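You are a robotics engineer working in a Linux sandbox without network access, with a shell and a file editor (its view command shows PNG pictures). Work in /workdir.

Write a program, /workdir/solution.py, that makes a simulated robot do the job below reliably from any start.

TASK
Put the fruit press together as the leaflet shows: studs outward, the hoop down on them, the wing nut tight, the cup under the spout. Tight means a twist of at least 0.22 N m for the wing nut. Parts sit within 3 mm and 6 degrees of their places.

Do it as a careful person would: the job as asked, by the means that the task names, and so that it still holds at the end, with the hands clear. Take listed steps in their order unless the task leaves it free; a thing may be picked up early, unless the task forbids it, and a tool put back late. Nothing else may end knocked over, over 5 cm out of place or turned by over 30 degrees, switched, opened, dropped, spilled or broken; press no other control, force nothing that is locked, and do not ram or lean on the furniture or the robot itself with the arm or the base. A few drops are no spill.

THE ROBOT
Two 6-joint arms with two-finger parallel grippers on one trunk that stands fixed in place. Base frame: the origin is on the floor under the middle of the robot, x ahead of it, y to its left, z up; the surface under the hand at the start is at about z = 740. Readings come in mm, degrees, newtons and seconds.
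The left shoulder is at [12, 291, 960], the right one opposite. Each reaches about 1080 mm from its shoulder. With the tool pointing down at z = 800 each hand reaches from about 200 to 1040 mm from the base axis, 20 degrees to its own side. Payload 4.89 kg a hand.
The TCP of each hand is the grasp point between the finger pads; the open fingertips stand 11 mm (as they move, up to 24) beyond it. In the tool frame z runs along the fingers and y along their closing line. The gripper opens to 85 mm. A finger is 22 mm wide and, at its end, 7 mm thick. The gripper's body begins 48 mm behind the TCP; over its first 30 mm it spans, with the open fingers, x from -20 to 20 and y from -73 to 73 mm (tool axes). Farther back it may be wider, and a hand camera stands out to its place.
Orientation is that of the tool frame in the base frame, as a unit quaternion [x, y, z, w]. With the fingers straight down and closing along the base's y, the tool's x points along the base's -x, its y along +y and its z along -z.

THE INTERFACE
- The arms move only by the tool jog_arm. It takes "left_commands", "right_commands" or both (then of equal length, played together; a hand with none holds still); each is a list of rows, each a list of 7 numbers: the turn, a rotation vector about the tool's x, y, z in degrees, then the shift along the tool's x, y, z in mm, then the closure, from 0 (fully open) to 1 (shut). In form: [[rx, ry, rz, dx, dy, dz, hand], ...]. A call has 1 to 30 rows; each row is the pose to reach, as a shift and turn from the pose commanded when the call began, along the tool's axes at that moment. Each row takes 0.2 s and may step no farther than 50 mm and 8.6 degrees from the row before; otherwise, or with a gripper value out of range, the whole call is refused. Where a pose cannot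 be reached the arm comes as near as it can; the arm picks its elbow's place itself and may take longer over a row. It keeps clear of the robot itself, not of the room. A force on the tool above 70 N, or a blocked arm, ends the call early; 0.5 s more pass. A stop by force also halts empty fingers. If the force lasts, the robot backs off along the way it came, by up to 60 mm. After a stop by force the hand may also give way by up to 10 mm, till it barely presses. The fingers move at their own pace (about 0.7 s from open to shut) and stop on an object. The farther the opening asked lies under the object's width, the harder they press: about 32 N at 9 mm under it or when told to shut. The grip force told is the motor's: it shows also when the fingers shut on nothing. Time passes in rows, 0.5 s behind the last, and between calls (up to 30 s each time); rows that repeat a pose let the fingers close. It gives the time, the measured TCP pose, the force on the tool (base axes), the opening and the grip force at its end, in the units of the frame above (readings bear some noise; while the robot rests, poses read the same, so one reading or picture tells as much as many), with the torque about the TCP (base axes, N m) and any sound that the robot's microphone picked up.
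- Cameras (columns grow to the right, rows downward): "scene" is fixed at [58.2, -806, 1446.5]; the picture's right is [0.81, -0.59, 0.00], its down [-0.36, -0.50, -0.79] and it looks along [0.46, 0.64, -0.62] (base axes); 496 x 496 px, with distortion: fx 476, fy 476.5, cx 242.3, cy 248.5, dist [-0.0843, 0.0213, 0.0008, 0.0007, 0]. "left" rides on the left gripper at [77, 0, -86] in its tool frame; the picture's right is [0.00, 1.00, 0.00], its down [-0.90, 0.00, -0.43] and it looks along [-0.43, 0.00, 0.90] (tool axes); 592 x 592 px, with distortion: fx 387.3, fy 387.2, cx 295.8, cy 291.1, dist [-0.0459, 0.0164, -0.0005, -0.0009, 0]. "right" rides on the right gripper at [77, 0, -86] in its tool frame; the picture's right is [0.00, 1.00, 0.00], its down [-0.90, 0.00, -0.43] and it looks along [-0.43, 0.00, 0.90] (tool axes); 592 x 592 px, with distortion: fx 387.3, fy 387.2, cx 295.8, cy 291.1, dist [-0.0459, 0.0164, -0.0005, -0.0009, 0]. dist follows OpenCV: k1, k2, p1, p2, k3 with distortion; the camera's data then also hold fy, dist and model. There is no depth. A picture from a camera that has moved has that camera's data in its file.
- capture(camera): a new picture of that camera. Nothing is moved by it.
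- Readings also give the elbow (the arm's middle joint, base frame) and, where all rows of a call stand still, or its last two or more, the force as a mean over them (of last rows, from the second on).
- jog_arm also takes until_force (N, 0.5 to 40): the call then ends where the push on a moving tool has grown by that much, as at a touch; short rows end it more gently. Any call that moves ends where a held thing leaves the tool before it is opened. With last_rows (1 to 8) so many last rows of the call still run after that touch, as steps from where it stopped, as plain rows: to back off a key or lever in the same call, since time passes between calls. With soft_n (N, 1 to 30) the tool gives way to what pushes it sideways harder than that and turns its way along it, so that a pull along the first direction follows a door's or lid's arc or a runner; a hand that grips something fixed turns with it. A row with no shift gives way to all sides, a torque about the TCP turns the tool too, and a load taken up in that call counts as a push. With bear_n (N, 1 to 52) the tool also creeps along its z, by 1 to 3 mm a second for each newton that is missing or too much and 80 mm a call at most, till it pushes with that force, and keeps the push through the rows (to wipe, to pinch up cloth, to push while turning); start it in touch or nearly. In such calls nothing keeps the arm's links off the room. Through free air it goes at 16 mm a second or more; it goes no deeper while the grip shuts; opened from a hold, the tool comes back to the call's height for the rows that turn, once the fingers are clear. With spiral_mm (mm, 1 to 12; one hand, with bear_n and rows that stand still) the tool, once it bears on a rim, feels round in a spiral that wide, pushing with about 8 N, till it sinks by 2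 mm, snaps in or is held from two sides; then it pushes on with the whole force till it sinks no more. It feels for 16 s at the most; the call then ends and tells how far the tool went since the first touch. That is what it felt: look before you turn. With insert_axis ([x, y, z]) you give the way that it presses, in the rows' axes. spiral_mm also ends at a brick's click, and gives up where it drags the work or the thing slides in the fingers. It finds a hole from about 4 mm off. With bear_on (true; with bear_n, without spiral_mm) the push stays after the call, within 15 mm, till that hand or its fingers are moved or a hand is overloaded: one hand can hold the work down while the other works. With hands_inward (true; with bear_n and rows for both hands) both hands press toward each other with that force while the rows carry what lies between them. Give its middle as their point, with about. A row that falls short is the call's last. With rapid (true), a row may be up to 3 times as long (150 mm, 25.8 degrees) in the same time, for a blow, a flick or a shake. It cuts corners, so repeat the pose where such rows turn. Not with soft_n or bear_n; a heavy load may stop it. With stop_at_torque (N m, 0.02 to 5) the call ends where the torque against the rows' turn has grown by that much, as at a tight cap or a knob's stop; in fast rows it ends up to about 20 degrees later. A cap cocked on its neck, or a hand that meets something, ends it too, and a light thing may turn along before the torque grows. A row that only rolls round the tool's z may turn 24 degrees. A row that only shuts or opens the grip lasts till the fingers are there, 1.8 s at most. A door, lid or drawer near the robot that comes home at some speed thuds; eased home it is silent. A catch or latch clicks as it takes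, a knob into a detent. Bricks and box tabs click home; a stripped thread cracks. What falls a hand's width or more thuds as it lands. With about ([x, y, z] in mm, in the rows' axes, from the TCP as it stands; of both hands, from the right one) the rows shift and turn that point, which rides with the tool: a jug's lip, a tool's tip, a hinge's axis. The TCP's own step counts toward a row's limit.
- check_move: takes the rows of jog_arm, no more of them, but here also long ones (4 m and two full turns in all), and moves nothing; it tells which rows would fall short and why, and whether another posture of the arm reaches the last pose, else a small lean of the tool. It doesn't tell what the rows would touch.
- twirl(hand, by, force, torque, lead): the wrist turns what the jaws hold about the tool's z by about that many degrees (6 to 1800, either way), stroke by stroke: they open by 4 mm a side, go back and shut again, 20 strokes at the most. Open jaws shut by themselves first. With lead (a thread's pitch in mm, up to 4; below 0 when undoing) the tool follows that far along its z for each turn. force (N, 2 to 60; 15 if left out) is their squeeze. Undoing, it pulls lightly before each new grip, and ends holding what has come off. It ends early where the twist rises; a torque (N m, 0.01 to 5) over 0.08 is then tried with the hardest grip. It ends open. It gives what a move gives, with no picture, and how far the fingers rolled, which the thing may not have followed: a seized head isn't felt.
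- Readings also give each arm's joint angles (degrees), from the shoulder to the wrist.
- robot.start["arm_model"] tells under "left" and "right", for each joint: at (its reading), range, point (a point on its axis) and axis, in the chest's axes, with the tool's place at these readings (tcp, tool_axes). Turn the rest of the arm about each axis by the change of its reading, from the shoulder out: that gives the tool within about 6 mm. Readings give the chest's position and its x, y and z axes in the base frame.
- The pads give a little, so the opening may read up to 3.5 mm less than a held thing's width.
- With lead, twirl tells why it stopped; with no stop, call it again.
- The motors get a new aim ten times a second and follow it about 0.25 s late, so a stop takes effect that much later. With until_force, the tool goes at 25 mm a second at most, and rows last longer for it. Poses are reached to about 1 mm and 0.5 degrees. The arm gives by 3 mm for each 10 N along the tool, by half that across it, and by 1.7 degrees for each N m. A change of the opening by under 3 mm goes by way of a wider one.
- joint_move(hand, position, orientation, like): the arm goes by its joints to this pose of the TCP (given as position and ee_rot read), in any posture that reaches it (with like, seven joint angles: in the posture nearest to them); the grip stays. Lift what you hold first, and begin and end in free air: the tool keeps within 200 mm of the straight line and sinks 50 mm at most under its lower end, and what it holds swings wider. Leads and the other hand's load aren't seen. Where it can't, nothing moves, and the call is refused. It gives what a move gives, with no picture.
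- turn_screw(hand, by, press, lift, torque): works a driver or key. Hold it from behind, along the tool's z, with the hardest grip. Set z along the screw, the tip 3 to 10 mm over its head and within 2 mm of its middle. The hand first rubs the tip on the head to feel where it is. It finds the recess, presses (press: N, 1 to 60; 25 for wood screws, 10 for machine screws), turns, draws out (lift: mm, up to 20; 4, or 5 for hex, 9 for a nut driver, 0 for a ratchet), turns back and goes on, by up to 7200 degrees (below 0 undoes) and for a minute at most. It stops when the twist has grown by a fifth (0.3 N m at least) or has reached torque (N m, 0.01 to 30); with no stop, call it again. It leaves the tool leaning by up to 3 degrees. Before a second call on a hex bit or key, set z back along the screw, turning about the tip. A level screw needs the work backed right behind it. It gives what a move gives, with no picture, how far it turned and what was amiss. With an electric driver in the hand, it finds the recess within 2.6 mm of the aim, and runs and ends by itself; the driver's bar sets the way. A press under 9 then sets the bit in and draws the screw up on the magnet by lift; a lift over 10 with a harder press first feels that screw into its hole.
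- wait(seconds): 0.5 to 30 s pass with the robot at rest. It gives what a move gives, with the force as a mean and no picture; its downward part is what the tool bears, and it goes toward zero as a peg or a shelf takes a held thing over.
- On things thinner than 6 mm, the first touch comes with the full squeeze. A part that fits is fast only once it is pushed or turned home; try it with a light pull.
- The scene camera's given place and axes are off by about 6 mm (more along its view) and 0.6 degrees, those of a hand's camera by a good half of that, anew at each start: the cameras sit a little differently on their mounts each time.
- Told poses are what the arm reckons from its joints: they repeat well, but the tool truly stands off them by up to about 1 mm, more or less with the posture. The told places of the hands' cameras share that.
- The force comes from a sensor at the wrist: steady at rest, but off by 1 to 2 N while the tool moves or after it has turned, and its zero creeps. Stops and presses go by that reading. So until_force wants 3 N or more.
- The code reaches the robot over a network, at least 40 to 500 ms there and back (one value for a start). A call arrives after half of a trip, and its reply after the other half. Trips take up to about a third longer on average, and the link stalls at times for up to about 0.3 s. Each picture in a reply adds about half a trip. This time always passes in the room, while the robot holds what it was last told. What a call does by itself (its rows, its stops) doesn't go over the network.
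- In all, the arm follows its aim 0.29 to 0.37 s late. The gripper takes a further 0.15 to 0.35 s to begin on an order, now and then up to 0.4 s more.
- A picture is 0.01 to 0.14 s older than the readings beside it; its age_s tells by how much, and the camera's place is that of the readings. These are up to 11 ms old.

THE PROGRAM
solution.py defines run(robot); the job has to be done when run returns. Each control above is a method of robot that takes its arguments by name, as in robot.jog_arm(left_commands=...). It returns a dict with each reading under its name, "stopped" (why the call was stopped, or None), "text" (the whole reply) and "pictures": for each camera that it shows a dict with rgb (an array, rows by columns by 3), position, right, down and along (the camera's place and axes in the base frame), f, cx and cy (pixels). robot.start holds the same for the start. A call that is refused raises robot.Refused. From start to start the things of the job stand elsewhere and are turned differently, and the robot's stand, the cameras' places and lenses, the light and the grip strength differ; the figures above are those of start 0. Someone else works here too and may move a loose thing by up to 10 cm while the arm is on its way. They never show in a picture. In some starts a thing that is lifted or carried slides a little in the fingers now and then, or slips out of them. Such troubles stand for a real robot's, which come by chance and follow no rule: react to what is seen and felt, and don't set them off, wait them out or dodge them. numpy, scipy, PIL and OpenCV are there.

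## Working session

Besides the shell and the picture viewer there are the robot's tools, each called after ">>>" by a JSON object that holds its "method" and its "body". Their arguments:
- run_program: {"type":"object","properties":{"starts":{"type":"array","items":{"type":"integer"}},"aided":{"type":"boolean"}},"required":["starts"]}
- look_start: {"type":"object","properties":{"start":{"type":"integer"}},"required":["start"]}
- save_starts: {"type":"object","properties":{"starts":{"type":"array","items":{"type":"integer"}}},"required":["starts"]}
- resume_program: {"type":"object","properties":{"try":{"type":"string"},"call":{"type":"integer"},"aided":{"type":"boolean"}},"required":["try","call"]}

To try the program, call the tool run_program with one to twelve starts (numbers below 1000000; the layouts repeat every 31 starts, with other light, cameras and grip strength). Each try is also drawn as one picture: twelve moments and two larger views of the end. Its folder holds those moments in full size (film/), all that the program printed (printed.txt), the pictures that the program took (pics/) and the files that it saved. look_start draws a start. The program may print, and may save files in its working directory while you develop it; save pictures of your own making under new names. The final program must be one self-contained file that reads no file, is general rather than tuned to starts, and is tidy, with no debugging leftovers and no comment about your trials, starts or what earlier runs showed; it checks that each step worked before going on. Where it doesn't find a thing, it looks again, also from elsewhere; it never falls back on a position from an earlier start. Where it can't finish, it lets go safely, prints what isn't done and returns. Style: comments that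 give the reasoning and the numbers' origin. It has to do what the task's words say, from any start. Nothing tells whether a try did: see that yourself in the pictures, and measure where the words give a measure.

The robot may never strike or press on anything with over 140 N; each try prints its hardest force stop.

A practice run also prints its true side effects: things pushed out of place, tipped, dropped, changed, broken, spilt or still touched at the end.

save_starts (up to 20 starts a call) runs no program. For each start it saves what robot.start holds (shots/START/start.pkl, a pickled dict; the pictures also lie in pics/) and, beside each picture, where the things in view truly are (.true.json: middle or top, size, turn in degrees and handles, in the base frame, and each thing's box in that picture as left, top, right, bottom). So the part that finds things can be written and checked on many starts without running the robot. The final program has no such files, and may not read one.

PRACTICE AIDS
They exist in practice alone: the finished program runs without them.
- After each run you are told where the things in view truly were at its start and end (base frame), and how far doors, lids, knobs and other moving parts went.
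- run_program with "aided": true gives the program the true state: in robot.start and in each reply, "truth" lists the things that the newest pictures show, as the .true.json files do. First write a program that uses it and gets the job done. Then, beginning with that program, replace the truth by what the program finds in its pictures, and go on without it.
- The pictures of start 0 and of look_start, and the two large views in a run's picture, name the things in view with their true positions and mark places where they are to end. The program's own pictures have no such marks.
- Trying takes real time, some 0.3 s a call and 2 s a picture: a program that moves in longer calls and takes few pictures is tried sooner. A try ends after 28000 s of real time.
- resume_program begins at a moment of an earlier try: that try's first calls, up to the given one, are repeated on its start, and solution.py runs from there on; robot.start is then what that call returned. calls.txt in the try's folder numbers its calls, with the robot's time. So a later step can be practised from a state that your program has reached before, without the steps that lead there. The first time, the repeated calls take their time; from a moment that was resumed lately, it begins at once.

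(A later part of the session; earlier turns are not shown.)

```bash
cd /workdir; cat src/g_plan.py; cat dev/z_dev.py
```

```text
# --------------------------------------------------------------------------
# Choosing a part, a hand and a grip
# --------------------------------------------------------------------------

Grip = collections.namedtuple("Grip", "frame width cost")  # the tool's pose in the part's frame
End = collections.namedtuple("End", "cost thing pose opening")  # one end of a move; the pose is the part's
Move = collections.namedtuple("Move", "cost arm grip pick place")

# For each kind, the surest first: the axis along which it can be pinched, its width there, and places for the fingertips.
BLOCK_PINCHES = [(X, 24, [(0, y, z) for y in (0, 22, -22, 34, -34, 44, -44) for z in (16.5, 21)]),
                 (Z, 34, [(x, y, 17) for x in (0, 4, -4) for y in (42, -42)])]
PINCHES = {
    BOARD: [(X, 29.4, [(0, y, z) for y in (30, 34) for z in (16, 19, 21.5, 23.5)]),
            (Y, 15.1, [(x, 29.85, z) for x in (0, 8, -8, 46.5, -46.5) for z in (16, 19, 21.5, 23.5)])],
    NOTCHED: BLOCK_PINCHES + [(Y, 29.6, [(0, 0, 27.5), (4, 0, 31), (-4, 0, 31), (8, 0, 33.2), (-8, 0, 33.2)])],
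    PLAIN: BLOCK_PINCHES,
    PLATE: [(Y, 32, [(0, 0, 8), (0, 0, 11), (0, 0, 13.5)])],
    STAVE: [(Y, 9.8, [(0, 0, z) for z in (72, 76, 79, 86, 92, 49, 14, 6)]),
            (X, 31.4, [(0, y, z) for y in (0, 2.4, -2.4, 4.6, -4.6) for z in (80, 90, 49, 18, 8)])],
    HOOP: [(Y, 3, [(0, 89.1, 2.5), (7.8, 89.1, 10.3), (-7.8, 89.1, 10.3)])],
    NUT: [(Y, 24.6, [(0, 0, 4), (0, 0, 8)]), (X, 57.4, [(0, 0, 12)])],
    CUP: [(Y, 56, [(0, 0, 15)])],
}
# Attitudes to put a part down in, the best first: from each, one move leads to one before it.
RESTS = {STAVE: [np.eye(4), turn(X, 90), turn(Y, 90)], NOTCHED: [np.eye(4), turn(X, 90)], PLAIN: [np.eye(4), turn(X, 90)]}
UNCROWDED = 4.5  # the least that Planner.crowding gives
PAD = np.array(list(itertools.product(np.linspace(-10, 10, 9), np.arange(-36, 0, 2.5))))


@functools.lru_cache(None)
def grips(kind):
    """All pinches from all sides; a small patch under the pads, or one far off the middle, costs more."""
    part, found = Body(kind.shape, np.eye(4)), []
    for rank, (axis, width, tips) in enumerate(PINCHES[kind]):
        for tip, tilt in itertools.product(tips, range(0, 360, 15)):
            frame = shift(*tip) @ swing(Y, axis) @ turn(Y, tilt)
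            patch = PAD[part.distance(apply(frame, np.insert(PAD, 1, width / 2, 1)), 1) < 0.8]
            frame = frame @ shift(z=-fingertip(width))
            if len(patch) < 6:
                continue
            # A part that hangs beside the pads prises them apart: the hoop holds up to a lever of about 7 to 1.
            lever = abs((tip - part.centre) @ axis) / (np.ptp(patch @ frame[2, [0, 2]]) + 1)
            if lever < 6.8:
                narrow, wide = np.sqrt(np.linalg.eigvalsh(np.cov(patch.T)) + 0.5)
                cost = 6 * rank + 16 / narrow + 20 / wide + norm((tip - part.centre)[:2]) / 15 + lever
                found += [Grip(each, width, cost) for each in (frame, frame @ turn(Z, 180))
                          if part.clearance(Body(hand_shape(round(width + 7)), each), 2) > 1.2]
    return found


def alike(kind, pose):
    """The poses in which a thing is just the same."""
    return [pose @ turn(Z, yaw) for yaw in np.arange(0, 360, 360 / (kind.fold or 20))]


def away(tool):
    """The steepest way for the open fingers to leave what is between them."""
    return unit(Z - tool[2, 1] * tool[:3, 1])


class Planner:
    def __init__(self, bench):
        self.bench = bench
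        self.failures = collections.Counter()  # by arm and grip, so that a retry goes another way

    @staticmethod
    def strain(arm, tools):
        """What it costs the arm to work at poses: it is best upright, looking down, and well within its ranges."""
        slack = np.minimum(arm.slack(tools), arm.slack(shift(z=50) @ tools))
        far = (np.maximum(0, arm.side * (arm.base[1] - tools[..., 1, 3])) / 300) ** 2
        slant, camera = (np.degrees(np.arccos(np.clip(tools[..., 2, :3] @ axis, -1, 1))) for axis in (-Z, unit(CAMERA_AT)))
        cost = (slant / 15) ** 2 + (camera / 50) ** 3 + 60 / np.maximum(slack, 1) + far
        return np.where((slack > 5) & (slant < 63), cost, np.inf)

    def crowding(self, arm, grip, tool, thing, gaps):
        """What the things around cost a hand that opens by one of the gaps, and the best opening."""
        best = np.inf, 0
        for side_gap in gaps:
            opening = min(round(grip.width + 2 * side_gap), OPEN)
            hand = Body(hand_shape(opening, round(grip.width)), tool)
            above = [Body(hand_shape(opening), shift(*k * away(tool)) @ tool) for k in (25, 55)]
            if hand.bottom > TABLE + 1:
                room = self.bench.clearance(arm, tool, [hand] + above, [thing], 12)
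                if room > 1.2:
                    best = min(best, (30 / room + 2 * gaps[0] / side_gap, opening))
                if room > side_gap:
                    break
        return best

    def best_end(self, arm, grip, options, strains, gaps, budget):
        """The cheapest of the options (thing, pose), if one costs less than the budget."""
        best = None
        for k in np.argsort(strains):
            if strains[k] + UNCROWDED >= budget:
                break
            thing, pose = options[k]
            crowding, opening = self.crowding(arm, grip, pose @ grip.frame, thing, gaps)
            if strains[k] + crowding < budget:
                budget = strains[k] + crowding
                best = End(budget, thing, pose, opening)
        return best

    def best_move(self, things, goals):
        """The cheapest way for one hand to take one of the things to one of the goals, or None."""
        kind = things[0].kind
        picks = [(thing, pose) for thing in things for pose in alike(kind, thing.pose)]
        places = [(things[0] if len(things) == 1 else None, pose) for goal in goals for pose in alike(kind, goal)]
        frames, candidates = np.array([grip.frame for grip in grips(kind)])[:, None], []
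        for arm in self.bench.arms:
            strains = [self.strain(arm, np.array([pose for _, pose in options]) @ frames) for options in (picks, places)]
            for grip, at_pick, at_place in zip(grips(kind), *strains):
                own = grip.cost + 12 * self.failures[arm, id(grip)]
                candidates.append((own + at_pick.min() + at_place.min(), own, arm, grip, at_pick, at_place))
        # Clearances take long to reckon, so they are found only for what may still turn out best.
        best, least = None, 1000.0
        for bound, own, arm, grip, at_pick, at_place in sorted(candidates, key=lambda each: each[0]):
            if bound + 2 * UNCROWDED > least:
                break
            pick = self.best_end(arm, grip, picks, at_pick, (10, 4.5), least - own - at_place.min() - UNCROWDED)
            place = pick and self.best_end(arm, grip, places, at_place, (4, 2), least - own - pick.cost)
            if place:
                least = own + pick.cost + place.cost
                best = Move(least, arm, grip, pick, place)
        return best

    def free_spots(self, thing, count=4):
        """Places on the table with room for the thing and a slanted hand, near the press but apart."""
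        bench = self.bench
        low, high = bench.table.shape.corners.min(0), bench.table.shape.corners.max(0)
        edge = thing.shape.radius + 30
        spots = np.array([(x, y, TABLE) for x in np.arange(low[0] + edge, bench.press.pose[0, 3] + 150, 25)
                          for y in np.arange(low[1] + 200, high[1] - 200, 25)])
        taken = np.vstack([other.cloud[::5, :2] for other in bench.things if other is not thing])
        room = np.array([norm(taken - spot[:2]).min() for spot in spots]) - thing.shape.radius
        merit = np.where(room > 15, 5 * np.minimum(room, 70) - norm(spots - bench.press.pose[:3, 3] + 100 * X), -np.inf)
        found = []
        while len(found) < count and merit.max() > -np.inf:
            found.append(spots[merit.argmax()])
            merit[norm(spots - found[-1]) < 150] = -np.inf
        return found

    def leads_on(self, thing, pose, goals):
        """Whether one move could take the thing from that pose to one of the goals."""
        before, thing.pose = thing.pose, pose
        move = self.best_move([thing], goals)
        thing.pose = before
        return move is not None

    def rests(self, thing):
        """For each attitude to put the thing down in, its poses on the free spots."""
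        spots = self.free_spots(thing)
        for rest in RESTS.get(thing.kind, [np.eye(4)]):
            rest = shift(*-apply(rest, thing.shape.centre)[:2], -Body(thing.shape, rest).bottom) @ rest
            yield [shift(*spot) @ turn(Z, yaw) @ rest for spot in spots for yaw in range(0, 360, 30)]

    def move_aside(self, thing, goals):
        """A move to a free spot, or None: as nearly upright as a grip allows, and if it can be, on the way to the goals."""
        for places in self.rests(thing) if self.best_move([thing], [thing.pose]) else ():
            places = places[::1 if thing.kind.fold else 12]
            for choice in ([place for place in places if goals and self.leads_on(thing, place, goals)], places):
                if move := choice and self.best_move([thing], choice):
                    return move
        return None

    def drag(self, thing):
        """A move that draws a lying thing to where it can be picked, with the shut fingers on its top; or None."""
        bench, start, cloud = self.bench, thing.pose, thing.cloud
        if thing.colour != "wood" or thing.bottom > TABLE + 4 or cloud[:, 2].max() > TABLE + 40:
            return None
        top = shift(*thing.centre[:2], cloud[norm((cloud - thing.centre)[:, :2]) < 12, 2].max())
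        tools = np.array([top @ turn(Z, yaw) @ turn(X, tilt) @ DOWN @ shift(z=-fingertip(0))
                          for yaw in range(0, 360, 20) for tilt in (0, 20, -20, 40, -40)])
        others = [other for other in bench.things if other is not thing]

        def gaps(way):
            return np.array([Body(thing.shape, way @ start).clearance(other, 30) for other in others])

        ways, least = [], np.minimum(gaps(np.eye(4)) - 1, 2)
        for direction in circle(1, 16):
            steps = (shift(*length * direction) for length in range(10, 90, 10))
            steps = list(itertools.takewhile(lambda step: np.all(gaps(step) > least), steps))
            ways += [np.array([np.eye(4)] + steps[:count]) for count in range(2, len(steps) + 1, 2)]
        for way in sorted(ways, key=lambda way: len(way) - gaps(way[-1]).min())[:12]:
            end = way[-1] @ start
            if bench.table.distance(apply(way[-1], cloud), 1).max() < 0.5 and self.leads_on(thing, end, [end]):
                options = [(self.strain(arm, way @ tool).max(), arm, tool) for arm in bench.arms for tool in tools]
                for cost, arm, tool in sorted(options, key=lambda each: each[0]):
                    if cost < np.inf and all(bench.clearance(arm, pose, [Body(hand_shape(0), pose)], [thing], 4) > 3 for pose in way @ tool):
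                        return Move(cost, arm, Grip(inverse(start) @ tool, 0, 0), End(0, thing, start, 0), End(0, thing, end, 0))
        return None

    def hold_down(self, helper, rack):
        """The way for shut fingers into the rack's middle channel, close beside what the other hand holds there."""
        arm, options = self.bench.other(helper), []
        middle = apply(inverse(rack.pose), arm.load.centre)[0]
        for offset, yaw, tilt, roll in itertools.product((25, -25, 40, -40, 60, -60, 85, -85), range(0, 360, 30), (30, 45, 55), (0, 90, 180, 270)):
            tool = (rack.pose @ shift(middle + offset, 0, 15) @ turn(Z, yaw) @ turn(X, tilt) @ turn(Z, roll) @ DOWN
                    @ shift(z=-fingertip(0)))
            way = np.array([shift(z=25) @ tool @ shift(z=-70), shift(z=25) @ tool, tool])
            lost = abs(offset) / (rack.shape.size[0] / 2 - np.sign(offset) * middle + 1)  # leverage, as the rack tips on its end
            if 0 < lost < 0.7:
                options.append((self.strain(helper, way).max() + 100 * lost + abs(wrap(yaw - 90, 180)) / 6, way))
        for cost, way in sorted(options, key=lambda each: each[0]):
            poses = [*way, *(shift(z=z) @ way[0] for z in (60, 120, 180))]
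            if cost < np.inf and all(self.bench.clearance(helper, pose, [Body(hand_shape(0), pose)], [rack], 6, arm.pose) > 5 for pose in poses):
                return way
        return None

    def refuge(self, arm):
        """A free spot for what the arm holds, as it holds it; or None."""
        grip = Grip(inverse(arm.hold), arm.width, 0)
        for places in filter(None, self.rests(arm.load)):
            strains = self.strain(arm, np.array(places) @ grip.frame)
            if end := self.best_end(arm, grip, [(arm.load, place) for place in places], strains, (5,), 1000):
                return end
        return None

    def feasible(self, arm, tool):
        """Whether the hand, shut on its load, can be at that pose."""
        return arm.slack(tool) > 0 and self.bench.clearance(arm, tool, [arm.hand(tool)], [arm.load], 1) > -1.5

# ================= DEV ONLY
import pickle as _pk, time as _tm, os as _os, sys as _sys, traceback as _tb
np.set_printoptions(suppress=True, precision=1, linewidth=200)
cv2.setNumThreads(1)
_N=[0]; _LOG=[]; _CLK=[0.]; _QUIET=[True]
def _fmt(x):
    if isinstance(x,(float,np.floating)): return '%.2f'%x
    if isinstance(x,np.ndarray): return '['+' '.join('%.1f'%v for v in x.ravel()).replace('-0.0','0').replace('0.0','0')+']' if 0 else '['+' '.join('%g'%(round(float(v),1)+0) for v in x.ravel())+']'
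    return str(x)
def note(*a):
    t='%d '%_N[0]+' '.join(map(_fmt,a))
    if _QUIET[0]: open('notes.txt','a').write(t+'\n')
    else: print(t)
def snapshot(job,name='snap'):
    if not _QUIET[0]: return
    _JOB[:]=[job]
    b=job.bench; seats=[s for ss in STEPS for s in ss]
    _pk.dump(dict(things=[(t.kind.name,t.pose,seats.index(t.seat) if t.seat else None,t.lead) for t in b.things],table=b.table.shape.corners,middle=b.middle,
        cams=[(a.camera.correction,a.camera.casts) for a in b.arms],arms=[(a.bias,a.pictures,a.hold,b.things.index(a.load) if a.load in b.things else None,a.opening) for a in b.arms]),open(name+'%d.pkl'%_N[0],'wb'))
    if name=='snap': note('snap t=%.0f'%_CLK[0])
def restore(job,fn):
    d=_pk.load(open(fn,'rb')); b=job.bench; seats=[s for ss in STEPS for s in ss]
    K={k.name:k for k in list(globals().values()) if isinstance(k,Kind)}
    for n,p,s,l in d['things']:
        t=Thing(K[n],p); t.seat=None if s is None else seats[s]; t.lead=l; b.things.append(t)
    b.press=b.things[0]; lo,hi=d['table'].min(0),d['table'].max(0); b.middle=d['middle']
    b.table=Body(Shape(200).box(lo[0],hi[0],lo[1],hi[1],lo[2],hi[2]).finish(),np.eye(4))
    for a,(c,k) in zip(b.arms,d['cams']): a.camera.correction,a.camera.casts=c,k
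    for a,(bi,n,h,l,o) in zip(b.arms,d.get('arms',[])):
        a.pose=shift(*bi-a.bias)@a.pose; a.bias,a.pictures,a.hold,a.load,a.opening=bi,n,h,None if l is None else b.things[l],o
_JOB=[]; _look=Arm.look
def _look2(s):
    v=_look(s)
    if _JOB and _QUIET[0]: _os.makedirs('at',exist_ok=True); snapshot(_JOB[0],'at/')
    return v
Arm.look=_look2
def _strip(r):
    r=dict(r)
    if r.get('pictures'): r['pictures']={k:{a:b for a,b in v.items() if a!='rgb'} for k,v in r['pictures'].items()}
    return r
class _Rec:
    def __init__(s,robot):
        s._r=robot; s.start=robot.start; s.Refused=robot.Refused; s._f=open('log.pkl','wb'); _pk.dump(('start',{},_strip(s.start)),s._f)
    def __getattr__(s,name):
        def call(**kw):
            try: r=getattr(s._r,name)(**kw)
            except s.Refused as e: note('REFUSED',name,e); _pk.dump((name,kw,str(e)),s._f); raise
            _N[0]+=1; _CLK[0]=r.get('clock',_CLK[0]); s.last=r
            _pk.dump((name,kw,_strip(r)),s._f); s._f.flush()
            if r.get('stopped') and 'until_force' not in kw and 'stop_at_torque' not in kw: note('STOPPED',r['stopped'])
            return r
        return call
_run=run
def run(robot):
    t0=_tm.time(); c0=_tm.process_time(); robot=_Rec(robot)
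    try:
        if 'experiment' in globals(): experiment(robot)
        else: _run(robot)
    except Exception: note('EXC',_tb.format_exc()[-900:]); print(_tb.format_exc()[-300:])
    note('END real %.0f cpu %.0f clock %.0f'%(_tm.time()-t0,_tm.process_time()-c0,_CLK[0]))
DEBUG=[]
```

```bash
cd /workdir; cat src/b_parts.py; for d in runs/02[0-9]_start* ; do grep -E "  stroke|  torque" $d/notes.txt 2>/dev/null | sed 's/stopped in.*N m[^ ]*//' | awk -v d=${d##*/} '/stroke/{s=$(NF-4)} /torque/{if ($3>0.12) printf "%s(%s) ", $3, s} END{print d}'; done | grep "(" | tr '\n' ';'
```

```text
# --------------------------------------------------------------------------
# The kit. Sizes were measured in close-up pictures. The press's frame has its
# origin on the table under the spindle and its x toward the spout; a part's
# frame has its origin under it and its z up as the part sits in the press.
# --------------------------------------------------------------------------

BASE_TOP, TRAY_FLOOR, SOCKET_TOP, SPINDLE_TOP = 16.0, 64.0, 82.0, 170.0
SOCKETS = [turn(Z, 36 * k) @ shift(0, 80, TRAY_FLOOR) for k in range(10)]
CUP_SEAT = shift(152.5, 0, BASE_TOP)
STUD = np.array([0, 8.0, 63.2])
SIDEWAYS = turn(Z, 90) @ turn(X, 90)  # extrudes a y-z profile along x


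def press_shape():
    shape = Shape(5).box(-117.5, 189.5, -115.5, 115.5, 0, BASE_TOP - 0.7)
    shape.wall(circle(109.7, 48), circle(105.6, 48), 61, 76.2)
    shape.prism(circle(106, 24), 60, TRAY_FLOOR, edges=False)
    for socket in SOCKETS:
        shape.wall(rectangle(-19.5, 19.5, -8.5, 8.5), rectangle(-16.4, 16.4, -5.4, 5.4),
                   0, SOCKET_TOP - TRAY_FLOOR, socket)
    shape.box(-65.4, 65.4, -6, 6, TRAY_FLOOR, 72).prism(circle(6, 16), 72, SPINDLE_TOP - 2.5)
    shape.wall(circle(30, 24), circle(26, 24), -0.3, 3.4, CUP_SEAT)
    shape.box(109, 135, 10, 13, 61, 73.6).box(109, 135, -13, -10, 61, 73.6)
    shape.box(109, 135, -10, 10, 60, TRAY_FLOOR, edges=False).finish()
    # The two edges of a thin wall are told apart by its lit top.
    height, radius = shape.points[:, 2], norm(shape.points[:, :2])
    shape.ridge = (shape.side_a[:, 2] > 0.9) & (height > 17) & (height < 100) & (abs(radius - 109.7) > 1)
    return shape


def rack_shape():
    shape = Shape(6).box(-124.5, 124.5, -45.5, 45.5, 0, 9.6)
    for y in (-35.3, -16, 16, 35.3):
        shape.box(-124.5, 124.5, y - 2.4, y + 2.4, 9.6, 25.6)
    return shape.finish()


def leaflet_shape():
    shape = Shape(10).box(0, 304, -212, 212, -3, 0, shift(z=2) @ turn(Y, -60))
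    return shape.box(4, 188, -212, 212, 0, 2, edges=False).finish()


def board_shape():
    shape = Shape(3).prism(circle(68.8, 24, 5.8, 174.2), 0, 13.8)
    for x0, x1 in ((-51.8, -41.2), (-14.7, 14.7), (41.2, 51.8)):
        shape.box(x0, x1, 22.3, 37.4, 13.8, 27.7)
    return shape.finish()


def notched_shape():
    half = [(54, 0), (54, 34), (41.2, 34), (41.2, 26), (14.8, 26), (14.8, 34)]
    profile = np.array(half + [(-y, z) for y, z in reversed(half)])
    shape = Shape(3).prism(profile, -12, 12, SIDEWAYS, solid=False)
    for y0, y1, top in ((-54, 54, 26), (-54, -41.2, 34), (-14.8, 14.8, 34), (41.2, 54, 34)):
        shape.box(-12, 12, y0, y1, 0, top, edges=False)
    return shape.finish()


def plain_shape():
    return Shape(3).box(-12, 12, -54, 54, 0, 34).finish()


def plate_shape():
    return Shape(3).wall(circle(40), circle(6.7), 0, 6).wall(circle(16, 24), circle(6.7, 24), 6, 18).finish()


def stave_shape():
    profile = np.array([(-4.9, 0), (4.9, 0), (4.9, 90), (0.9, 98), (-4.9, 98)])
    shape = Shape(2.5).prism(profile, -15.7, 15.7, SIDEWAYS)
    return shape.prism(circle(3, 12), -3.1, 3.2, shift(*STUD) @ turn(X, -90)).finish()


def hoop_shape():
    return Shape(5).wall(circle(90.6, 48), circle(87.6, 48), 0, 16.2).finish()


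def nut_shape():
    shape = Shape(2).wall(circle(12.3, 24), circle(6.4, 24), 0, 20.6)
    wing = np.array([(11, 5.4), (28.7, 13), (28.7, 26), (26.5, 29), (21, 29), (11, 20.6)])
    for side in (0, 180):
        shape.prism(wing, -2.8, 2.8, turn(Z, side) @ turn(X, 90))
    return shape.finish()


def cup_shape():
    shape = Shape(3).wall(circle(24.2), circle(23.1), 0.5, 34.7, flare=1.17).prism(circle(22.9), 0, 2.6)
    return shape.prism(circle(28.5), 32.8, 34.5, solid=False).finish()


def fingertip(width):
    """How far the tips stand beyond the TCP; the fingers swing out as they close."""
    return np.interp(width, (0, 21, 42, 59, 85), (24, 24.3, 22.3, 19.3, 11))


@functools.lru_cache(None)
def hand_shape(width, inner=None):
    """The hand in its tool frame; with `inner`, all it sweeps while closing to that width."""
    half, tip = width / 2, fingertip(width)
    near, far = (half, tip) if inner is None else (inner / 2, max(tip, fingertip(inner)))
    knuckle = np.array([(-6, -95), (76, -95), (max(66, half + 33), -35), (half + 31, tip - 44),
                        (half + 12, tip - 37), (half - 1, tip - 37)])
    shape = Shape(20)
    for side in (np.eye(4), turn(Z, 180)):
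        shape.box(-11, 11, near, half + 7.5, tip - 38, far, side)
        shape.box(-11, 11, half, half + 12.5, tip - 38, tip - 6, side)
        shape.prism(knuckle, -19.5, 19.5, side @ SIDEWAYS)
    shape.box(-22, 22, -38, 38, -80, -48).prism(circle(39, 12), -100, -75).prism(circle(42, 12), -290, -100)
    return shape.box(36, 98, -18, 18, -130, -80).box(-60, -36, -25, 25, -124, -81).finish()


class Kind:
    """What all things of one sort share.

    `fold` is their symmetry about z (0: round). `tumbles` are the attitudes of
    a fallen one, as sets of tilts of its z and spins about it, the likelier first.
    """

    def __init__(self, name, shape, colour, fold, count=1, tumbles=()):
        self.name, self.shape, self.colour, self.fold, self.count = name, shape, colour, fold, count
        self.tumbles = tumbles
        # A few samples are enough for searching.
        sharp = np.flatnonzero(~shape.smooth)
        self.edges = sharp[scattered(np.c_[shape.points / np.ptp(shape.points, axis=0) ** 0.7, abs(shape.tangents)][sharp], 60)]
        self.skin = (shape.skin - 2.5 * shape.skin_normals)[scattered(shape.skin, 24)]


PLANK = Shape(20).box(-15.7, 15.7, -4.9, 4.9, 0, 94).finish()  # a stave without its stud
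STAVE_FLIPS = [np.eye(4)] + [about(49 * Z, turn(axis, 180)) for axis in (X, Y, Z)]
PRESS = Kind("press", press_shape(), None, 1)
RACK = Kind("rack", rack_shape(), "wood", 2)
LEAFLET = Kind("leaflet", leaflet_shape(), None, 1)
AROUND = range(0, 360, 45)
BOARD = Kind("half-round board", board_shape(), "wood", 1, 2,
             [((0, 90, 160, 180, 200), (0,)), ((12, 25, 40, 60, 120, 140, 155, 168), AROUND)])
NOTCHED = Kind("notched block", notched_shape(), "wood", 2, 2,
               [((0, 90, 180), (0, 90)), ((12, 25, 40, 60, 120, 140, 155, 168), (0, 90)), ((90,), (30, 50, 65, 78, 102, 115, 130, 150))])
PLAIN = Kind("plain block", plain_shape(), "wood", 2, 2,
             [((0, 90), (0, 90)), ((12, 25, 40, 60), (0, 90)), ((90,), (30, 50, 65, 78))])
PLATE = Kind("pressure plate", plate_shape(), None, 0, 1, [((0, 180), (0,)), ((15, 30, 50, 70, 110, 130, 153), (0,))])
STAVE = Kind("stave", stave_shape(), "wood", 1, 10,
             [((90, 82, 74), (0, 30, 60, 90, -60, -30)), ((64, 53, 42, 31, 20, 10), (0, 45, 90, -45))])
HOOP = Kind("hoop", hoop_shape(), None, 0, 1, [((0, 6, 12), (0,)), ((20, 28, 36, 45, 55, 65), (0,))])
NUT = Kind("wing nut", nut_shape(), "wood", 2, 1, [((0, 90, 180), (0, 20, -20)), ((25, 50, 115), (0, 90))])
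CUP = Kind("cup", cup_shape(), None, 0, 1, [((0, 84, 180), (0,)), ((20, 40, 60, 110, 160), (0,))])


class Thing(Body):
    """One thing on the table."""

    def __init__(self, kind, pose):
        super().__init__(kind.shape, pose, kind.colour)
        self.kind = kind
        self.support = 0.0  # how well the pictures confirm the pose
        self.lead = 0.0  # and by how much better than its look-alikes
        self.seat = None  # its place in the press, once it is there
        self.studied = False  # whether it has been looked at closely
        self.stuck = False  # whether it could not be got out of the rack

    @property
    def stands(self):
        """Whether it is upright on the table or in the rack."""
        return self.pose[2, 2] > 0.9995 and min(abs(self.pose[2, 3] - TABLE - level) for level in (0, 10)) < 1
16(70.04) 12.80(70.04) 9(55.86) 16(85.01) 13.49(85.01) 9(64.09) 022_start130;4.16(6.78) 42(2.12) 1.00(2.12) 022_start132;1.34(0.89) 022_start148;2.01(0.97) 1.32(1.12) 0.65(0.37) 2.13(2.19) 1.83(1.20) 022_start151;2.09(2.66) 0.22(-0.46) 0.14(0.10) 0.68(0.64) 022_start152;0.15(1.83) 1.52(1.62) 0.18(-0.22) 0.19(0.48) 23(0.88) 0.28(0.54) 0.32(-1.63) 022_start153;0.34(0.38) 028_start156;0.42(0.36) 028_start159;0.38(0.35) 028_start160;0.15(0.36) 0.39(0.41) 028_start164;0.46(0.37) 028_start166;0.38(0.35) 028_start169;0.15(0.30) 0.37(0.35) 028_start170;0.27(0.36) 0.48(0.44) 028_start174;
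```

```bash
cd /workdir; for d in runs/01[0-9]_start* runs/02[01]_start* runs/02[3-9]_start*; do grep -hE "  torque" $d/notes.txt $d/printed.txt 2>/dev/null | awk '{print $3}'; done | sort -n | tail -12 | tr '\n' ' '; echo; grep -l -a -i "crack" runs/*/log.pkl | head; ls runs/028_start174
```

```text
0.37 0.38 0.38 0.39 0.40 0.41 0.42 0.44 0.46 0.46 0.48 0.49 
at
calls.txt
film
film.png
log.pkl
notes.txt
pics
printed.txt
snap103.pkl
snap121.pkl
snap143.pkl
snap162.pkl
snap181.pkl
snap199.pkl
snap217.pkl
snap236.pkl
snap253.pkl
snap271.pkl
snap290.pkl
snap307.pkl
snap325.pkl
snap343.pkl
snap361.pkl
snap368.pkl
snap389.pkl
snap409.pkl
snap43.pkl
snap430.pkl
snap453.pkl
snap63.pkl
snap630.pkl
snap84.pkl
solution.py
```

```bash
cd /workdir; cat src/a_geom.py src/c_view.py
```

```text
import collections
import functools
import itertools

import cv2
import numpy as np
from scipy.optimize import least_squares
from scipy.spatial.transform import Rotation

# Lengths are in mm, angles in degrees; a pose is a 4 x 4 matrix in the base frame.
TABLE = 740.0  # height of the table, from the robot's description
X, Y, Z = np.eye(3)
HANDS = ("left", "right")


class Trouble(Exception):
    """A step did not work out; the caller looks again and retries."""


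# --------------------------------------------------------------------------
# Poses
# --------------------------------------------------------------------------

def shift(x=0.0, y=0.0, z=0.0):
    pose = np.eye(4)
    pose[:3, 3] = x, y, z
    return pose


def turn(axis, degrees=1.0):
    """Rotation by the vector axis * degrees."""
    pose = np.eye(4)
    pose[:3, :3] = cv2.Rodrigues(np.radians(np.asarray(axis, float) * degrees))[0]
    return pose


def inverse(pose):
    out = np.eye(4)
    out[:3, :3] = pose[:3, :3].T
    out[:3, 3] = -pose[:3, :3].T @ pose[:3, 3]
    return out


def apply(pose, points):
    return np.asarray(points) @ pose[:3, :3].T + pose[:3, 3]


def unit(v):
    return v / np.maximum(np.linalg.norm(v, axis=-1, keepdims=True), 1e-9)


def norm(v):
    return np.linalg.norm(v, axis=-1)


def wrap(degrees, period=360.0):
    return (degrees + period / 2) % period - period / 2


def heading(v):
    return np.degrees(np.arctan2(v[1], v[0]))


def angle(a, b):
    return np.degrees(np.arccos(np.clip(unit(a) @ unit(b), -1, 1)))


def rotvec(pose):
    return Rotation.from_matrix(pose[:3, :3]).as_rotvec(degrees=True)


def gap(a, b):
    """Distance and angle between two poses."""
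    cosine = (np.trace(a[:3, :3].T @ b[:3, :3]) - 1) / 2
    return norm(a[:3, 3] - b[:3, 3]), np.degrees(np.arccos(np.clip(cosine, -1, 1)))


def swing(a, b):
    """The shortest rotation that takes direction a to direction b."""
    return turn(unit(np.cross(a, b)), angle(a, b))


def twist(step):
    """Small motion from six numbers: shift, then rotation vector."""
    return shift(*step[:3]) @ turn(step[3:])


def untwist(pose):
    return np.r_[pose[:3, 3], rotvec(pose)]


def upright(pose, height=TABLE):
    return shift(*pose[:2, 3], height) @ turn(Z, heading(pose[:, 0]))


def about(point, rotation):
    return shift(*point) @ rotation @ shift(*-np.asarray(point))


# --------------------------------------------------------------------------
# Shapes
# --------------------------------------------------------------------------

def circle(radius, sides=32, start=0.0, end=360.0):
    whole = end - start == 360.0
    a = np.radians(np.linspace(start, end, sides + (not whole), endpoint=not whole))
    return radius * np.c_[np.cos(a), np.sin(a)]


def rectangle(x0, x1, y0, y1):
    return np.array([[x0, y0], [x1, y0], [x1, y1], [x0, y1]], float)


def spread(length, spacing):
    """Evenly spread fractions of a length, about `spacing` apart."""
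    n = max(1, int(length / spacing + 0.77))
    return (np.arange(n)[:, None] + 0.5) / n


def scattered(points, count):
    """Indices of `count` points that lie far from each other."""
    chosen, distance = [0], norm(points - points[0])
    while len(chosen) < min(count, len(points)):
        chosen.append(distance.argmax())
        distance = np.minimum(distance, norm(points - points[chosen[-1]]))
    return np.array(chosen)


class Shape:
    """A rigid thing built of prisms, in three forms.

    Edge samples are matched to pictures, skin samples give its colour and
    its clearance from other things, and convex solids tell what it hides
    and what would run into it.
    """

    def __init__(self, spacing=4.0):
        self.spacing = spacing
        self._edges, self._skin, self._solids = [], [], []

    def _edge(self, a, b, side_a, side_b, smooth=False):
        """Sample the edge between two faces; seen from outside, side_a is on its left."""
        for t in spread(norm(b - a), self.spacing):
            self._edges.append(np.r_[a + t * (b - a), unit(b - a), side_a, side_b, smooth])

    def prism(self, outline, z0, z1, frame=np.eye(4), top=None, edges=True, solid=True):
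        """Extrude an anticlockwise outline; a clockwise one draws a hole."""
        top = outline if top is None else top
        low = apply(frame, np.c_[outline, np.full(len(outline), z0)])
        high = apply(frame, np.c_[top, np.full(len(top), z1)])
        low_next, high_next = np.roll(low, -1, 0), np.roll(high, -1, 0)
        up = frame[:3, 2]
        sides = unit(np.cross(low_next - low, high - low))
        for i, side in enumerate(sides):
            if edges:
                self._edge(high[i], high_next[i], up, side)
                self._edge(low[i], low_next[i], side, -up)
                # The facets of a round wall show an edge only at its outline.
                self._edge(low[i], high[i], sides[i - 1], side, sides[i - 1] @ side > 0.85)
            if solid:
                for t in spread(norm(low_next[i] - low[i]), 2 * self.spacing):
                    a, b = low[i] + t * (low_next[i] - low[i]), high[i] + t * (high_next[i] - high[i])
                    self._skin += [np.r_[p, side] for p in a + spread(z1 - z0, 2 * self.spacing) * (b - a)]
        if solid:
            normals = np.vstack([sides, up, -up])
            offsets = np.sum(normals * np.vstack([low, high[0], low[0]]), 1)
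            corners = np.vstack([low, high])
            centre = (corners.min(0) + corners.max(0)) / 2
            self._solids.append((np.c_[normals, -offsets], np.r_[centre, norm(corners - centre).max()], corners))
            for face, z, normal in ((top, z1, up), (outline, z0, -up)):
                corner, size = np.min(face, 0), np.ptp(face, axis=0)
                xs, ys = (corner[k] + size[k] * spread(size[k], 2 * self.spacing)[:, 0] for k in (0, 1))
                grid = apply(frame, [(x, y, z) for x in xs for y in ys])
                inside = np.all(grid @ sides.T < offsets[:-2] - 0.5, 1)
                self._skin += [np.r_[p, normal] for p in grid[inside]]
        return self

    def box(self, x0, x1, y0, y1, z0, z1, frame=np.eye(4), **options):
        return self.prism(rectangle(x0, x1, y0, y1), z0, z1, frame, **options)

    def wall(self, outer, inner, z0, z1, frame=np.eye(4), flare=1.0):
        """A closed wall between two outlines with as many corners each."""
        self.prism(outer, z0, z1, frame, outer * flare, solid=False)
        self.prism(inner[::-1], z0, z1, frame, inner[::-1] * flare, solid=False)
        for i in range(len(outer)):
            piece = np.array([outer[i - 1], outer[i], inner[i], inner[i - 1]])
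            self.prism(piece, z0, z1, frame, piece * flare, edges=False)
        return self

    def finish(self):
        self.planes = [planes for planes, _, _ in self._solids]
        self.balls = np.array([ball for _, ball, _ in self._solids])
        self.hulls = [corners for _, _, corners in self._solids]
        self.corners = np.vstack(self.hulls)
        self.centre, self.size = (self.corners.min(0) + self.corners.max(0)) / 2, np.ptp(self.corners, axis=0)
        self.radius = norm(self.corners - self.centre).max()
        edges = np.array(self._edges).reshape(-1, 13)
        edges = edges[self.distance(edges[:, :3], 1.0) > -0.3]
        self.points, self.tangents = edges[:, 0:3], edges[:, 3:6]
        self.side_a, self.side_b, self.smooth = edges[:, 6:9], edges[:, 9:12], edges[:, 12] > 0
        self.ridge = np.zeros(len(edges), bool)  # edges whose top face is the brighter side
        skin = np.array(self._skin)
        skin = skin[self.distance(skin[:, :3] + 0.5 * skin[:, 3:], 1.0) > 0]
        self.skin, self.skin_normals = skin[:, :3], skin[:, 3:]
        cloud = np.vstack([self.corners, self.points[~self.smooth], self.skin])
        cloud = cloud[np.unique(np.round(cloud / self.spacing), axis=0, return_index=True)[1]]
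        self.cloud = np.vstack([cloud, [hull.mean(0) for hull in self.hulls]])
        return self

    def distance(self, points, limit):
        """How far points are from the shape (never too much), up to `limit`."""
        if len(points) > 20000:  # in portions, to spare memory
            return np.concatenate([self.distance(portion, limit) for portion in np.array_split(points, len(points) // 10000)])
        out = np.full(len(points), float(limit))
        close = np.flatnonzero(np.all(abs(points - self.centre) < self.size / 2 + limit, 1))
        if len(close):
            points = points[close]
            near = norm(points[:, None] - self.balls[:, :3]) < self.balls[:, 3] + limit
            for k in np.flatnonzero(near.any(0)):
                planes, which = self.planes[k], close[near[:, k]]
                outside = (points[near[:, k]] @ planes[:, :3].T + planes[:, 3]).max(1)
                out[which] = np.minimum(out[which], outside)
        return out

    def hides(self, eye, points, grow):
        """Which points the shape, grown by `grow`, hides from the eye."""
        hidden = np.zeros(len(points), bool)
        rays = points - eye
        to_balls = self.balls[:, :3] - eye
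        miss = norm(to_balls) ** 2 - (unit(rays) @ to_balls.T) ** 2
        near = miss < (self.balls[:, 3] + 2 * abs(grow)) ** 2
        for k in np.flatnonzero(near.any(0)):
            which = np.flatnonzero(near[:, k] & ~hidden)
            planes = self.planes[k]
            rate = rays[which] @ planes[:, :3].T + 1e-9
            cross = -(planes[:, :3] @ eye + planes[:, 3] - grow) / rate
            enter = np.where(rate < 0, cross, 0).max(1)
            leave = np.where(rate > 0, cross, 1).min(1)
            hidden[which] = (enter > 0) & (enter < leave)
        return hidden

    def facing(self, eye):
        """Edge samples that face the eye, and the side (+1 left, -1 right, 0 both) the shape is on."""
        look = unit(eye - self.points)
        a, b = np.sum(look * self.side_a, 1), np.sum(look * self.side_b, 1)
        outline = (a > 0) != (b > 0)
        # A crease beside a face seen edge-on merges with the outline next to it.
        crease = (np.minimum(a, b) > 0.12) & ~self.smooth
        return outline | crease, outline * np.sign(a)


class Body:
    """A shape at a pose."""

    def __init__(self, shape, pose, colour=None):
        self.shape, self.pose, self.colour = shape, pose, colour

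    @property
    def centre(self):
        return apply(self.pose, self.shape.centre)

    @property
    def cloud(self):
        return apply(self.pose, self.shape.cloud)

    @property
    def bottom(self):
        return apply(self.pose, self.shape.corners)[:, 2].min()

    def distance(self, points, limit):
        return self.shape.distance(apply(inverse(self.pose), points), limit)

    def clearance(self, other, limit):
        """The gap between two bodies, up to `limit`; below zero, how deep they run into each other."""
        if norm(self.centre - other.centre) > self.shape.radius + other.shape.radius + limit:
            return limit
        between = inverse(self.pose) @ other.pose
        return min(self.shape.distance(apply(between, other.shape.cloud), limit).min(),
                   other.shape.distance(apply(inverse(between), self.shape.cloud), limit).min())
# --------------------------------------------------------------------------
# Pictures, and fitting shapes to them
# --------------------------------------------------------------------------

FAR = 5000.0  # a depth beyond everything


def ramp(value, low, high):
    return np.clip((value - low) / (high - low), 0, 1)


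def lookup(image, pixels):
    """The image's values at the nearest pixels; its border stands for all outside."""
    columns = np.clip(pixels[..., 0] + 0.5, 0, image.shape[1] - 1).astype(int)
    rows = np.clip(pixels[..., 1] + 0.5, 0, image.shape[0] - 1).astype(int)
    return image[rows, columns]


class Camera:
    """What is learned about one camera: how it truly sits, and its colour cast."""

    play = (3, 3, 5, 0.3, 0.3, 0.3)  # how far it may sit off, from the robot's description

    def __init__(self):
        self.correction = np.eye(4)
        self.casts = []


class View:
    """One picture, freed of lens distortion, and the hand that hides a part of it."""

    play = (0.5, 0.5, 0.5, 0.06, 0.06, 0.06)  # how far the arm may stand off what it tells

    def __init__(self, picture, camera, hand=None):
        self.correction = np.eye(4)
        self.camera, self.hand = camera, [hand] if hand else []
        self.told = shift(*picture["position"])
        axes = np.array([picture[k] for k in ("right", "down", "along")], float).T
        self.told[:3, :3] = Rotation.from_matrix(axes).as_matrix()
        self.lens = np.array([[picture["f"], 0, picture["cx"]],
                              [0, picture.get("fy", picture["f"]), picture["cy"]], [0, 0, 1]])
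        raw = np.asarray(picture["rgb"], np.float32)
        maps = cv2.initUndistortRectifyMap(self.lens, np.array(picture.get("dist", [0] * 5), float),
                                           None, self.lens, raw.shape[1::-1], cv2.CV_32FC1)
        flat = cv2.remap(raw, *maps, cv2.INTER_CUBIC, borderMode=cv2.BORDER_REPLICATE)
        self.image = np.clip(cv2.GaussianBlur(flat, (0, 0), 0.7), 0, 255)
        self._likeness = {}
        # The table is grey and nearly all else is warmer, so the cooler pixels give the cast.
        logs = np.log(cv2.resize(self.image, (64, 64), interpolation=cv2.INTER_AREA).reshape(-1, 3) + 8)
        logs = logs[(logs.min(1) > np.log(70)) & (logs.max(1) < np.log(245))]
        logs = logs[abs(logs[:, 0] - logs[:, 2] - 0.1) < 0.25]
        if len(logs) > 200 or not camera.casts:
            camera.casts.append(np.percentile(np.vstack([logs[:, :1] - logs, [0, 0, 0]]), 35, axis=0))

    @property
    def pose(self):
        return self.told @ self.camera.correction @ self.correction

    @property
    def eye(self):
        return self.pose[:3, 3]

    @property
    def matrix(self):
        return self.lens @ inverse(self.pose)[:3]

    def project(self, points):
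        """Pixels and depths of base-frame points."""
        rays = apply(self.matrix, points)
        return rays[..., :2] / np.maximum(rays[..., 2:], 1e-3), rays[..., 2]

    def likeness(self, colour):
        """For each pixel, from 0 to 1, whether it can be of that colour."""
        if colour not in self._likeness:
            smooth = cv2.GaussianBlur(self.image, (0, 0), 0.8)
            logs = np.log(smooth + 8)
            _, red, warm = np.moveaxis(logs[..., :1] - logs - np.median(self.camera.casts, axis=0), 2, 0)
            if colour == "wood":  # brass too, and whatever glare has bleached
                like = ramp(warm, 0.14, 0.28) * ramp(red - 0.68 * warm, 0.1, 0)
                like = np.maximum(like, ramp(smooth[..., 1], 225, 245))
            elif colour == "red":
                like = ramp(red - 0.62 * warm, 0.08, 0.16)
            else:
                like = ramp(abs(warm), 0.2, 0.12) * ramp(smooth[..., 1], 25, 45)
            self._likeness[colour] = like.astype(np.float16)
        return self._likeness[colour]

    def grain(self):
        """Direction of the nearest edge at each pixel, as a vector at twice its angle."""
        logs = np.log(self.image + 25)
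        dx, dy = (cv2.Sobel(logs, -1, i, 1 - i) / 8 for i in (1, 0))
        xx, yy, xy = (cv2.GaussianBlur((a * b).sum(2), (0, 0), 1.3) for a, b in ((dx, dx), (dy, dy), (dx, dy)))
        return np.float16(np.dstack([xx - yy, 2 * xy]) / (xx + yy + 0.03 ** 2)[..., None])

    def cover(self, bodies):
        """For each pixel, the depth beyond which the hand or the bodies hide everything."""
        depth = np.full(self.image.shape[:2], FAR, np.float32)
        patches = [self.project(apply(body.pose, hull)) for body in self.hand + bodies for hull in body.shape.hulls]
        for pixels, depths in sorted(patches, key=lambda patch: -patch[1].max()):
            if depths.min() > 1:
                cv2.fillConvexPoly(depth, cv2.convexHull(np.round(pixels).astype(np.int32)), depths.max())
        depth[:2] = depth[-2:] = depth[:, :2] = depth[:, -2:] = 0
        return depth

    def shows(self, points, bodies=()):
        """Which points are in the picture, hidden neither by the hand nor by the bodies."""
        pixels, depths = self.project(points)
        free = (depths > 20) & np.all((pixels > 5) & (pixels < np.array(self.image.shape[1::-1]) - 6), 1)
        eye = self.eye
        rays = unit(points - eye)
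        for body, margin in [(b, 1.0) for b in self.hand] + [(b, 0.5) for b in bodies]:
            to_body = body.centre - eye
            if free.any() and np.min(to_body @ to_body - (rays @ to_body) ** 2) < (body.shape.radius + 3) ** 2:
                back = inverse(body.pose)
                free[free] = ~body.shape.hides(apply(back, eye), apply(back, points[free]), margin)
        return free


class Match:
    """A body's edges in one picture, each sample with the steps in colour found across it."""

    def __init__(self, view, body, others, reach):
        self.view, self.body = view, body
        shape = body.shape
        eye = apply(inverse(body.pose), view.eye)
        facing, inward = shape.facing(eye)
        which = np.flatnonzero(facing)
        which = which[view.shows(apply(body.pose, shape.points[which]), [b for b in others if b is not body])]
        self.which = which = which[~shape.hides(eye, shape.points[which], -0.15)]
        if len(which) == 0:
            return
        self.pixels = view.project(self.points())[0]
        along = view.project(apply(body.pose, shape.points[which] + shape.tangents[which]))[0] - self.pixels
        # An edge that points at the camera is short in the picture and counts less.
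        self.lengths = np.minimum(norm(along) * shape.spacing / 2.5, 1)
        along = unit(along)
        self.across = along[:, ::-1] * [1, -1]
        steps = np.arange(-reach - 1, reach + 1.01, 0.5)
        line = self.pixels[:, None] + steps[:, None] * self.across[:, None]
        strips = [cv2.remap(view.image, (line + k * along[:, None]).astype(np.float32), None,
                            cv2.INTER_CUBIC, borderMode=cv2.BORDER_REPLICATE) for k in (-1.5, 0, 1.5)]
        profile = sum(strips) / 3
        change = profile[:, 2:] - profile[:, :-2]
        slope = norm(change)
        before, here, after = slope[:, :-2], slope[:, 1:-1], slope[:, 2:]
        # A step that runs some other way changes along the edge as well.
        skew = norm(strips[2] - strips[0])[:, 2:-2] / 2
        contrast = np.maximum(here - skew, 0) / (norm(profile[:, 2:-2]) + 40)
        strength = ((here > before) & (here >= after)) * contrast ** 2 / (contrast ** 2 + 0.025 ** 2)
        strength *= ~shape.ridge[which, None] | (change[:, 1:-1].sum(2) > 0)
        if body.colour:
            inside = line[:, 2:-2] + 1.5 * (inward[which, None] * self.across)[:, None]
            strength *= 0.25 + 0.75 * lookup(view.likeness(body.colour), inside)
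        offset = steps[2:-2] + np.clip(0.25 * (before - after) / np.minimum(before - 2 * here + after, -1e-6), -1, 1)
        self.profile = cv2.GaussianBlur(cv2.dilate(strength, np.ones((1, 3))), (7, 1), 1.2) * self.lengths[:, None]
        best = np.argsort(-strength, 1)[:, :5]
        self.offsets, self.strengths = np.take_along_axis(offset, best, 1), np.take_along_axis(strength, best, 1)

    def points(self):
        return apply(self.body.pose, self.body.shape.points[self.which])

    def residuals(self, width):
        """Pixels from each sample to its likeliest step, and that step's weight."""
        moved = np.sum((self.view.project(self.points())[0] - self.pixels) * self.across, 1)
        left = self.offsets - moved[:, None]
        weights = self.strengths * np.exp(-0.5 * (left / width) ** 2)
        best = np.arange(len(left)), weights.argmax(1)
        return left[best], weights[best] * self.lengths

    def slopes(self, frame):
        """Pixels by which the samples move for a small twist of `frame`."""
        matrix, points = self.view.matrix, self.points()
        pixels, depths = self.view.project(points)
        pull = np.c_[self.across, -np.sum(self.across * pixels, 1)] / depths[:, None] @ matrix[:, :3] @ frame[:3, :3]
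        return np.c_[pull, np.radians(np.cross(apply(inverse(frame), points), pull))]


def matches(body, views, others, reach):
    return [m for m in (Match(view, body, others, reach) for view in views) if len(m.which)]


# How far a pose may be off before it is fitted: shifts along, then turns about x, y and z.
STANDING = (8, 8, 0.02, 0.01, 0.01, 10)
ROUND = (8, 8, 0.02, 0.01, 0.01, 0.01)
ANYHOW = (8, 8, 8, 10, 10, 10)
EDGE_NOISE = 1.5  # pixels; more than a sample's own, since neighbours err together
DICE = np.random.default_rng(0).normal(size=(600, 6)) * np.linspace(0, 1, 600)[:, None] ** 0.3


def hunt(found, frame, play, reach):
    """The small motion that puts most samples on steps, by trial: descent gets caught on parallel edges."""
    slopes = np.vstack([match.slopes(frame) for match in found])
    every = len(slopes) // 500 + 1
    slopes, profile = slopes[::every], np.vstack([match.profile for match in found])[::every]
    rows, middle = np.arange(len(slopes)), profile.shape[1] // 2
    best = np.zeros((6, 6))
    for pixels in (reach / 3, reach / 5, reach / 9, reach / 16):
        scatter = np.linalg.inv(slopes.T @ slopes / len(slopes) / pixels ** 2 + np.diag(1 / np.square(play)))
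        steps = np.tile(best, (len(DICE) // 6, 1)) + DICE @ np.linalg.cholesky(scatter).T
        steps = np.vstack([best, steps])
        columns = np.clip(2 * steps @ slopes.T + middle + 0.5, 0, 2 * middle).astype(int)
        best = steps[np.argsort(norm(steps / play) ** 2 - profile[rows, columns].sum(1))[:6]]
    return best[0]


def fit(bodies, views, others, play, reaches, frame=None, adjust=()):
    """Move the bodies, and the cameras and views in `adjust`, till the edges match the pictures.

    `play` is in the axes of `frame`, or of the base at each body's centre.
    `reaches` tell, round by round, within how many pixels edges are sought.
    """
    frames = [shift(*body.centre) if frame is None else frame for body in bodies]
    starts = [body.pose for body in bodies]
    stiffness = (EDGE_NOISE / np.ravel([play] * len(bodies) + [each.play for each in adjust])) ** 2
    state = np.array([np.zeros(6)] * len(bodies) + [untwist(each.correction) for each in adjust])

    def update():
        for body, axes, start, step in zip(bodies, frames, starts, state):
            body.pose = axes @ twist(step) @ inverse(axes) @ start
        for each, step in zip(adjust, state[len(bodies):]):
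            each.correction = twist(step)

    for reach in reaches:
        found = [(i, m) for i, body in enumerate(bodies) for m in matches(body, views, others, reach)]
        if reach > 4 and len(state) == 1 and found:
            state += hunt([match for _, match in found], frames[0], play, reach)
            update()
            reach = 4
        for width in (reach / 2, reach / 3, reach / 4):
            normal, right = np.diag(stiffness), -stiffness * state.ravel()
            for i, match in found:
                left, weight = match.residuals(width)
                owners = [len(bodies) + k for k, each in enumerate(adjust) if each in (match.view, match.view.camera)]
                slopes = np.hstack([match.slopes(frames[i])] + [-match.slopes(match.view.pose) for _ in owners])
                where = np.ravel([6 * k + np.arange(6) for k in [i] + owners])
                normal[np.ix_(where, where)] += slopes.T @ (slopes * weight[:, None])
                right[where] += slopes.T @ (weight * left)
            state += np.linalg.solve(normal, right).reshape(-1, 6)
            update()


def support(body, views, others):
    """The share of the body's visible edges that the pictures confirm."""
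    found = matches(body, views, others, 3)
    return sum(m.residuals(1.2)[1].sum() for m in found) / (sum(m.lengths.sum() for m in found) + 5)


def stud_evidence(stave, view, others):
    """From -1 to 1: whether the picture shows a stud where this pose has it.

    The grain runs along a stave, so only the stud differs from what lies
    11 mm above and below it; and brass is yellower than the wood.
    """
    spots = STUD + 1.7 * np.array(list(itertools.product((-1, 0, 1), repeat=3)))
    seen = view.shows(apply(stave.pose, spots), [b for b in others if b is not stave] + [Body(PLANK, stave.pose)])
    if seen.mean() < 0.45:
        return 0.0
    logs = np.log([lookup(view.image, view.project(apply(stave.pose, spots[seen] + k * Z))[0]) + 10
                   for k in (0, -11, 11)])
    warm = lookup(view.likeness("wood"), view.project(apply(stave.pose, spots[seen]))[0])
    contrast = np.mean(norm(logs[0] - logs[1:]).min(0) * warm)
    yellow = logs @ [-1, 2, -1]
    yellower = (yellow[0] - yellow[1:]).min(0).mean()
    return min(1, ramp(contrast, 0.12, 0.45) + ramp(yellower, 0, 0.05) + ramp(yellow[0].mean(), 0.15, 0.28) - 1)
```

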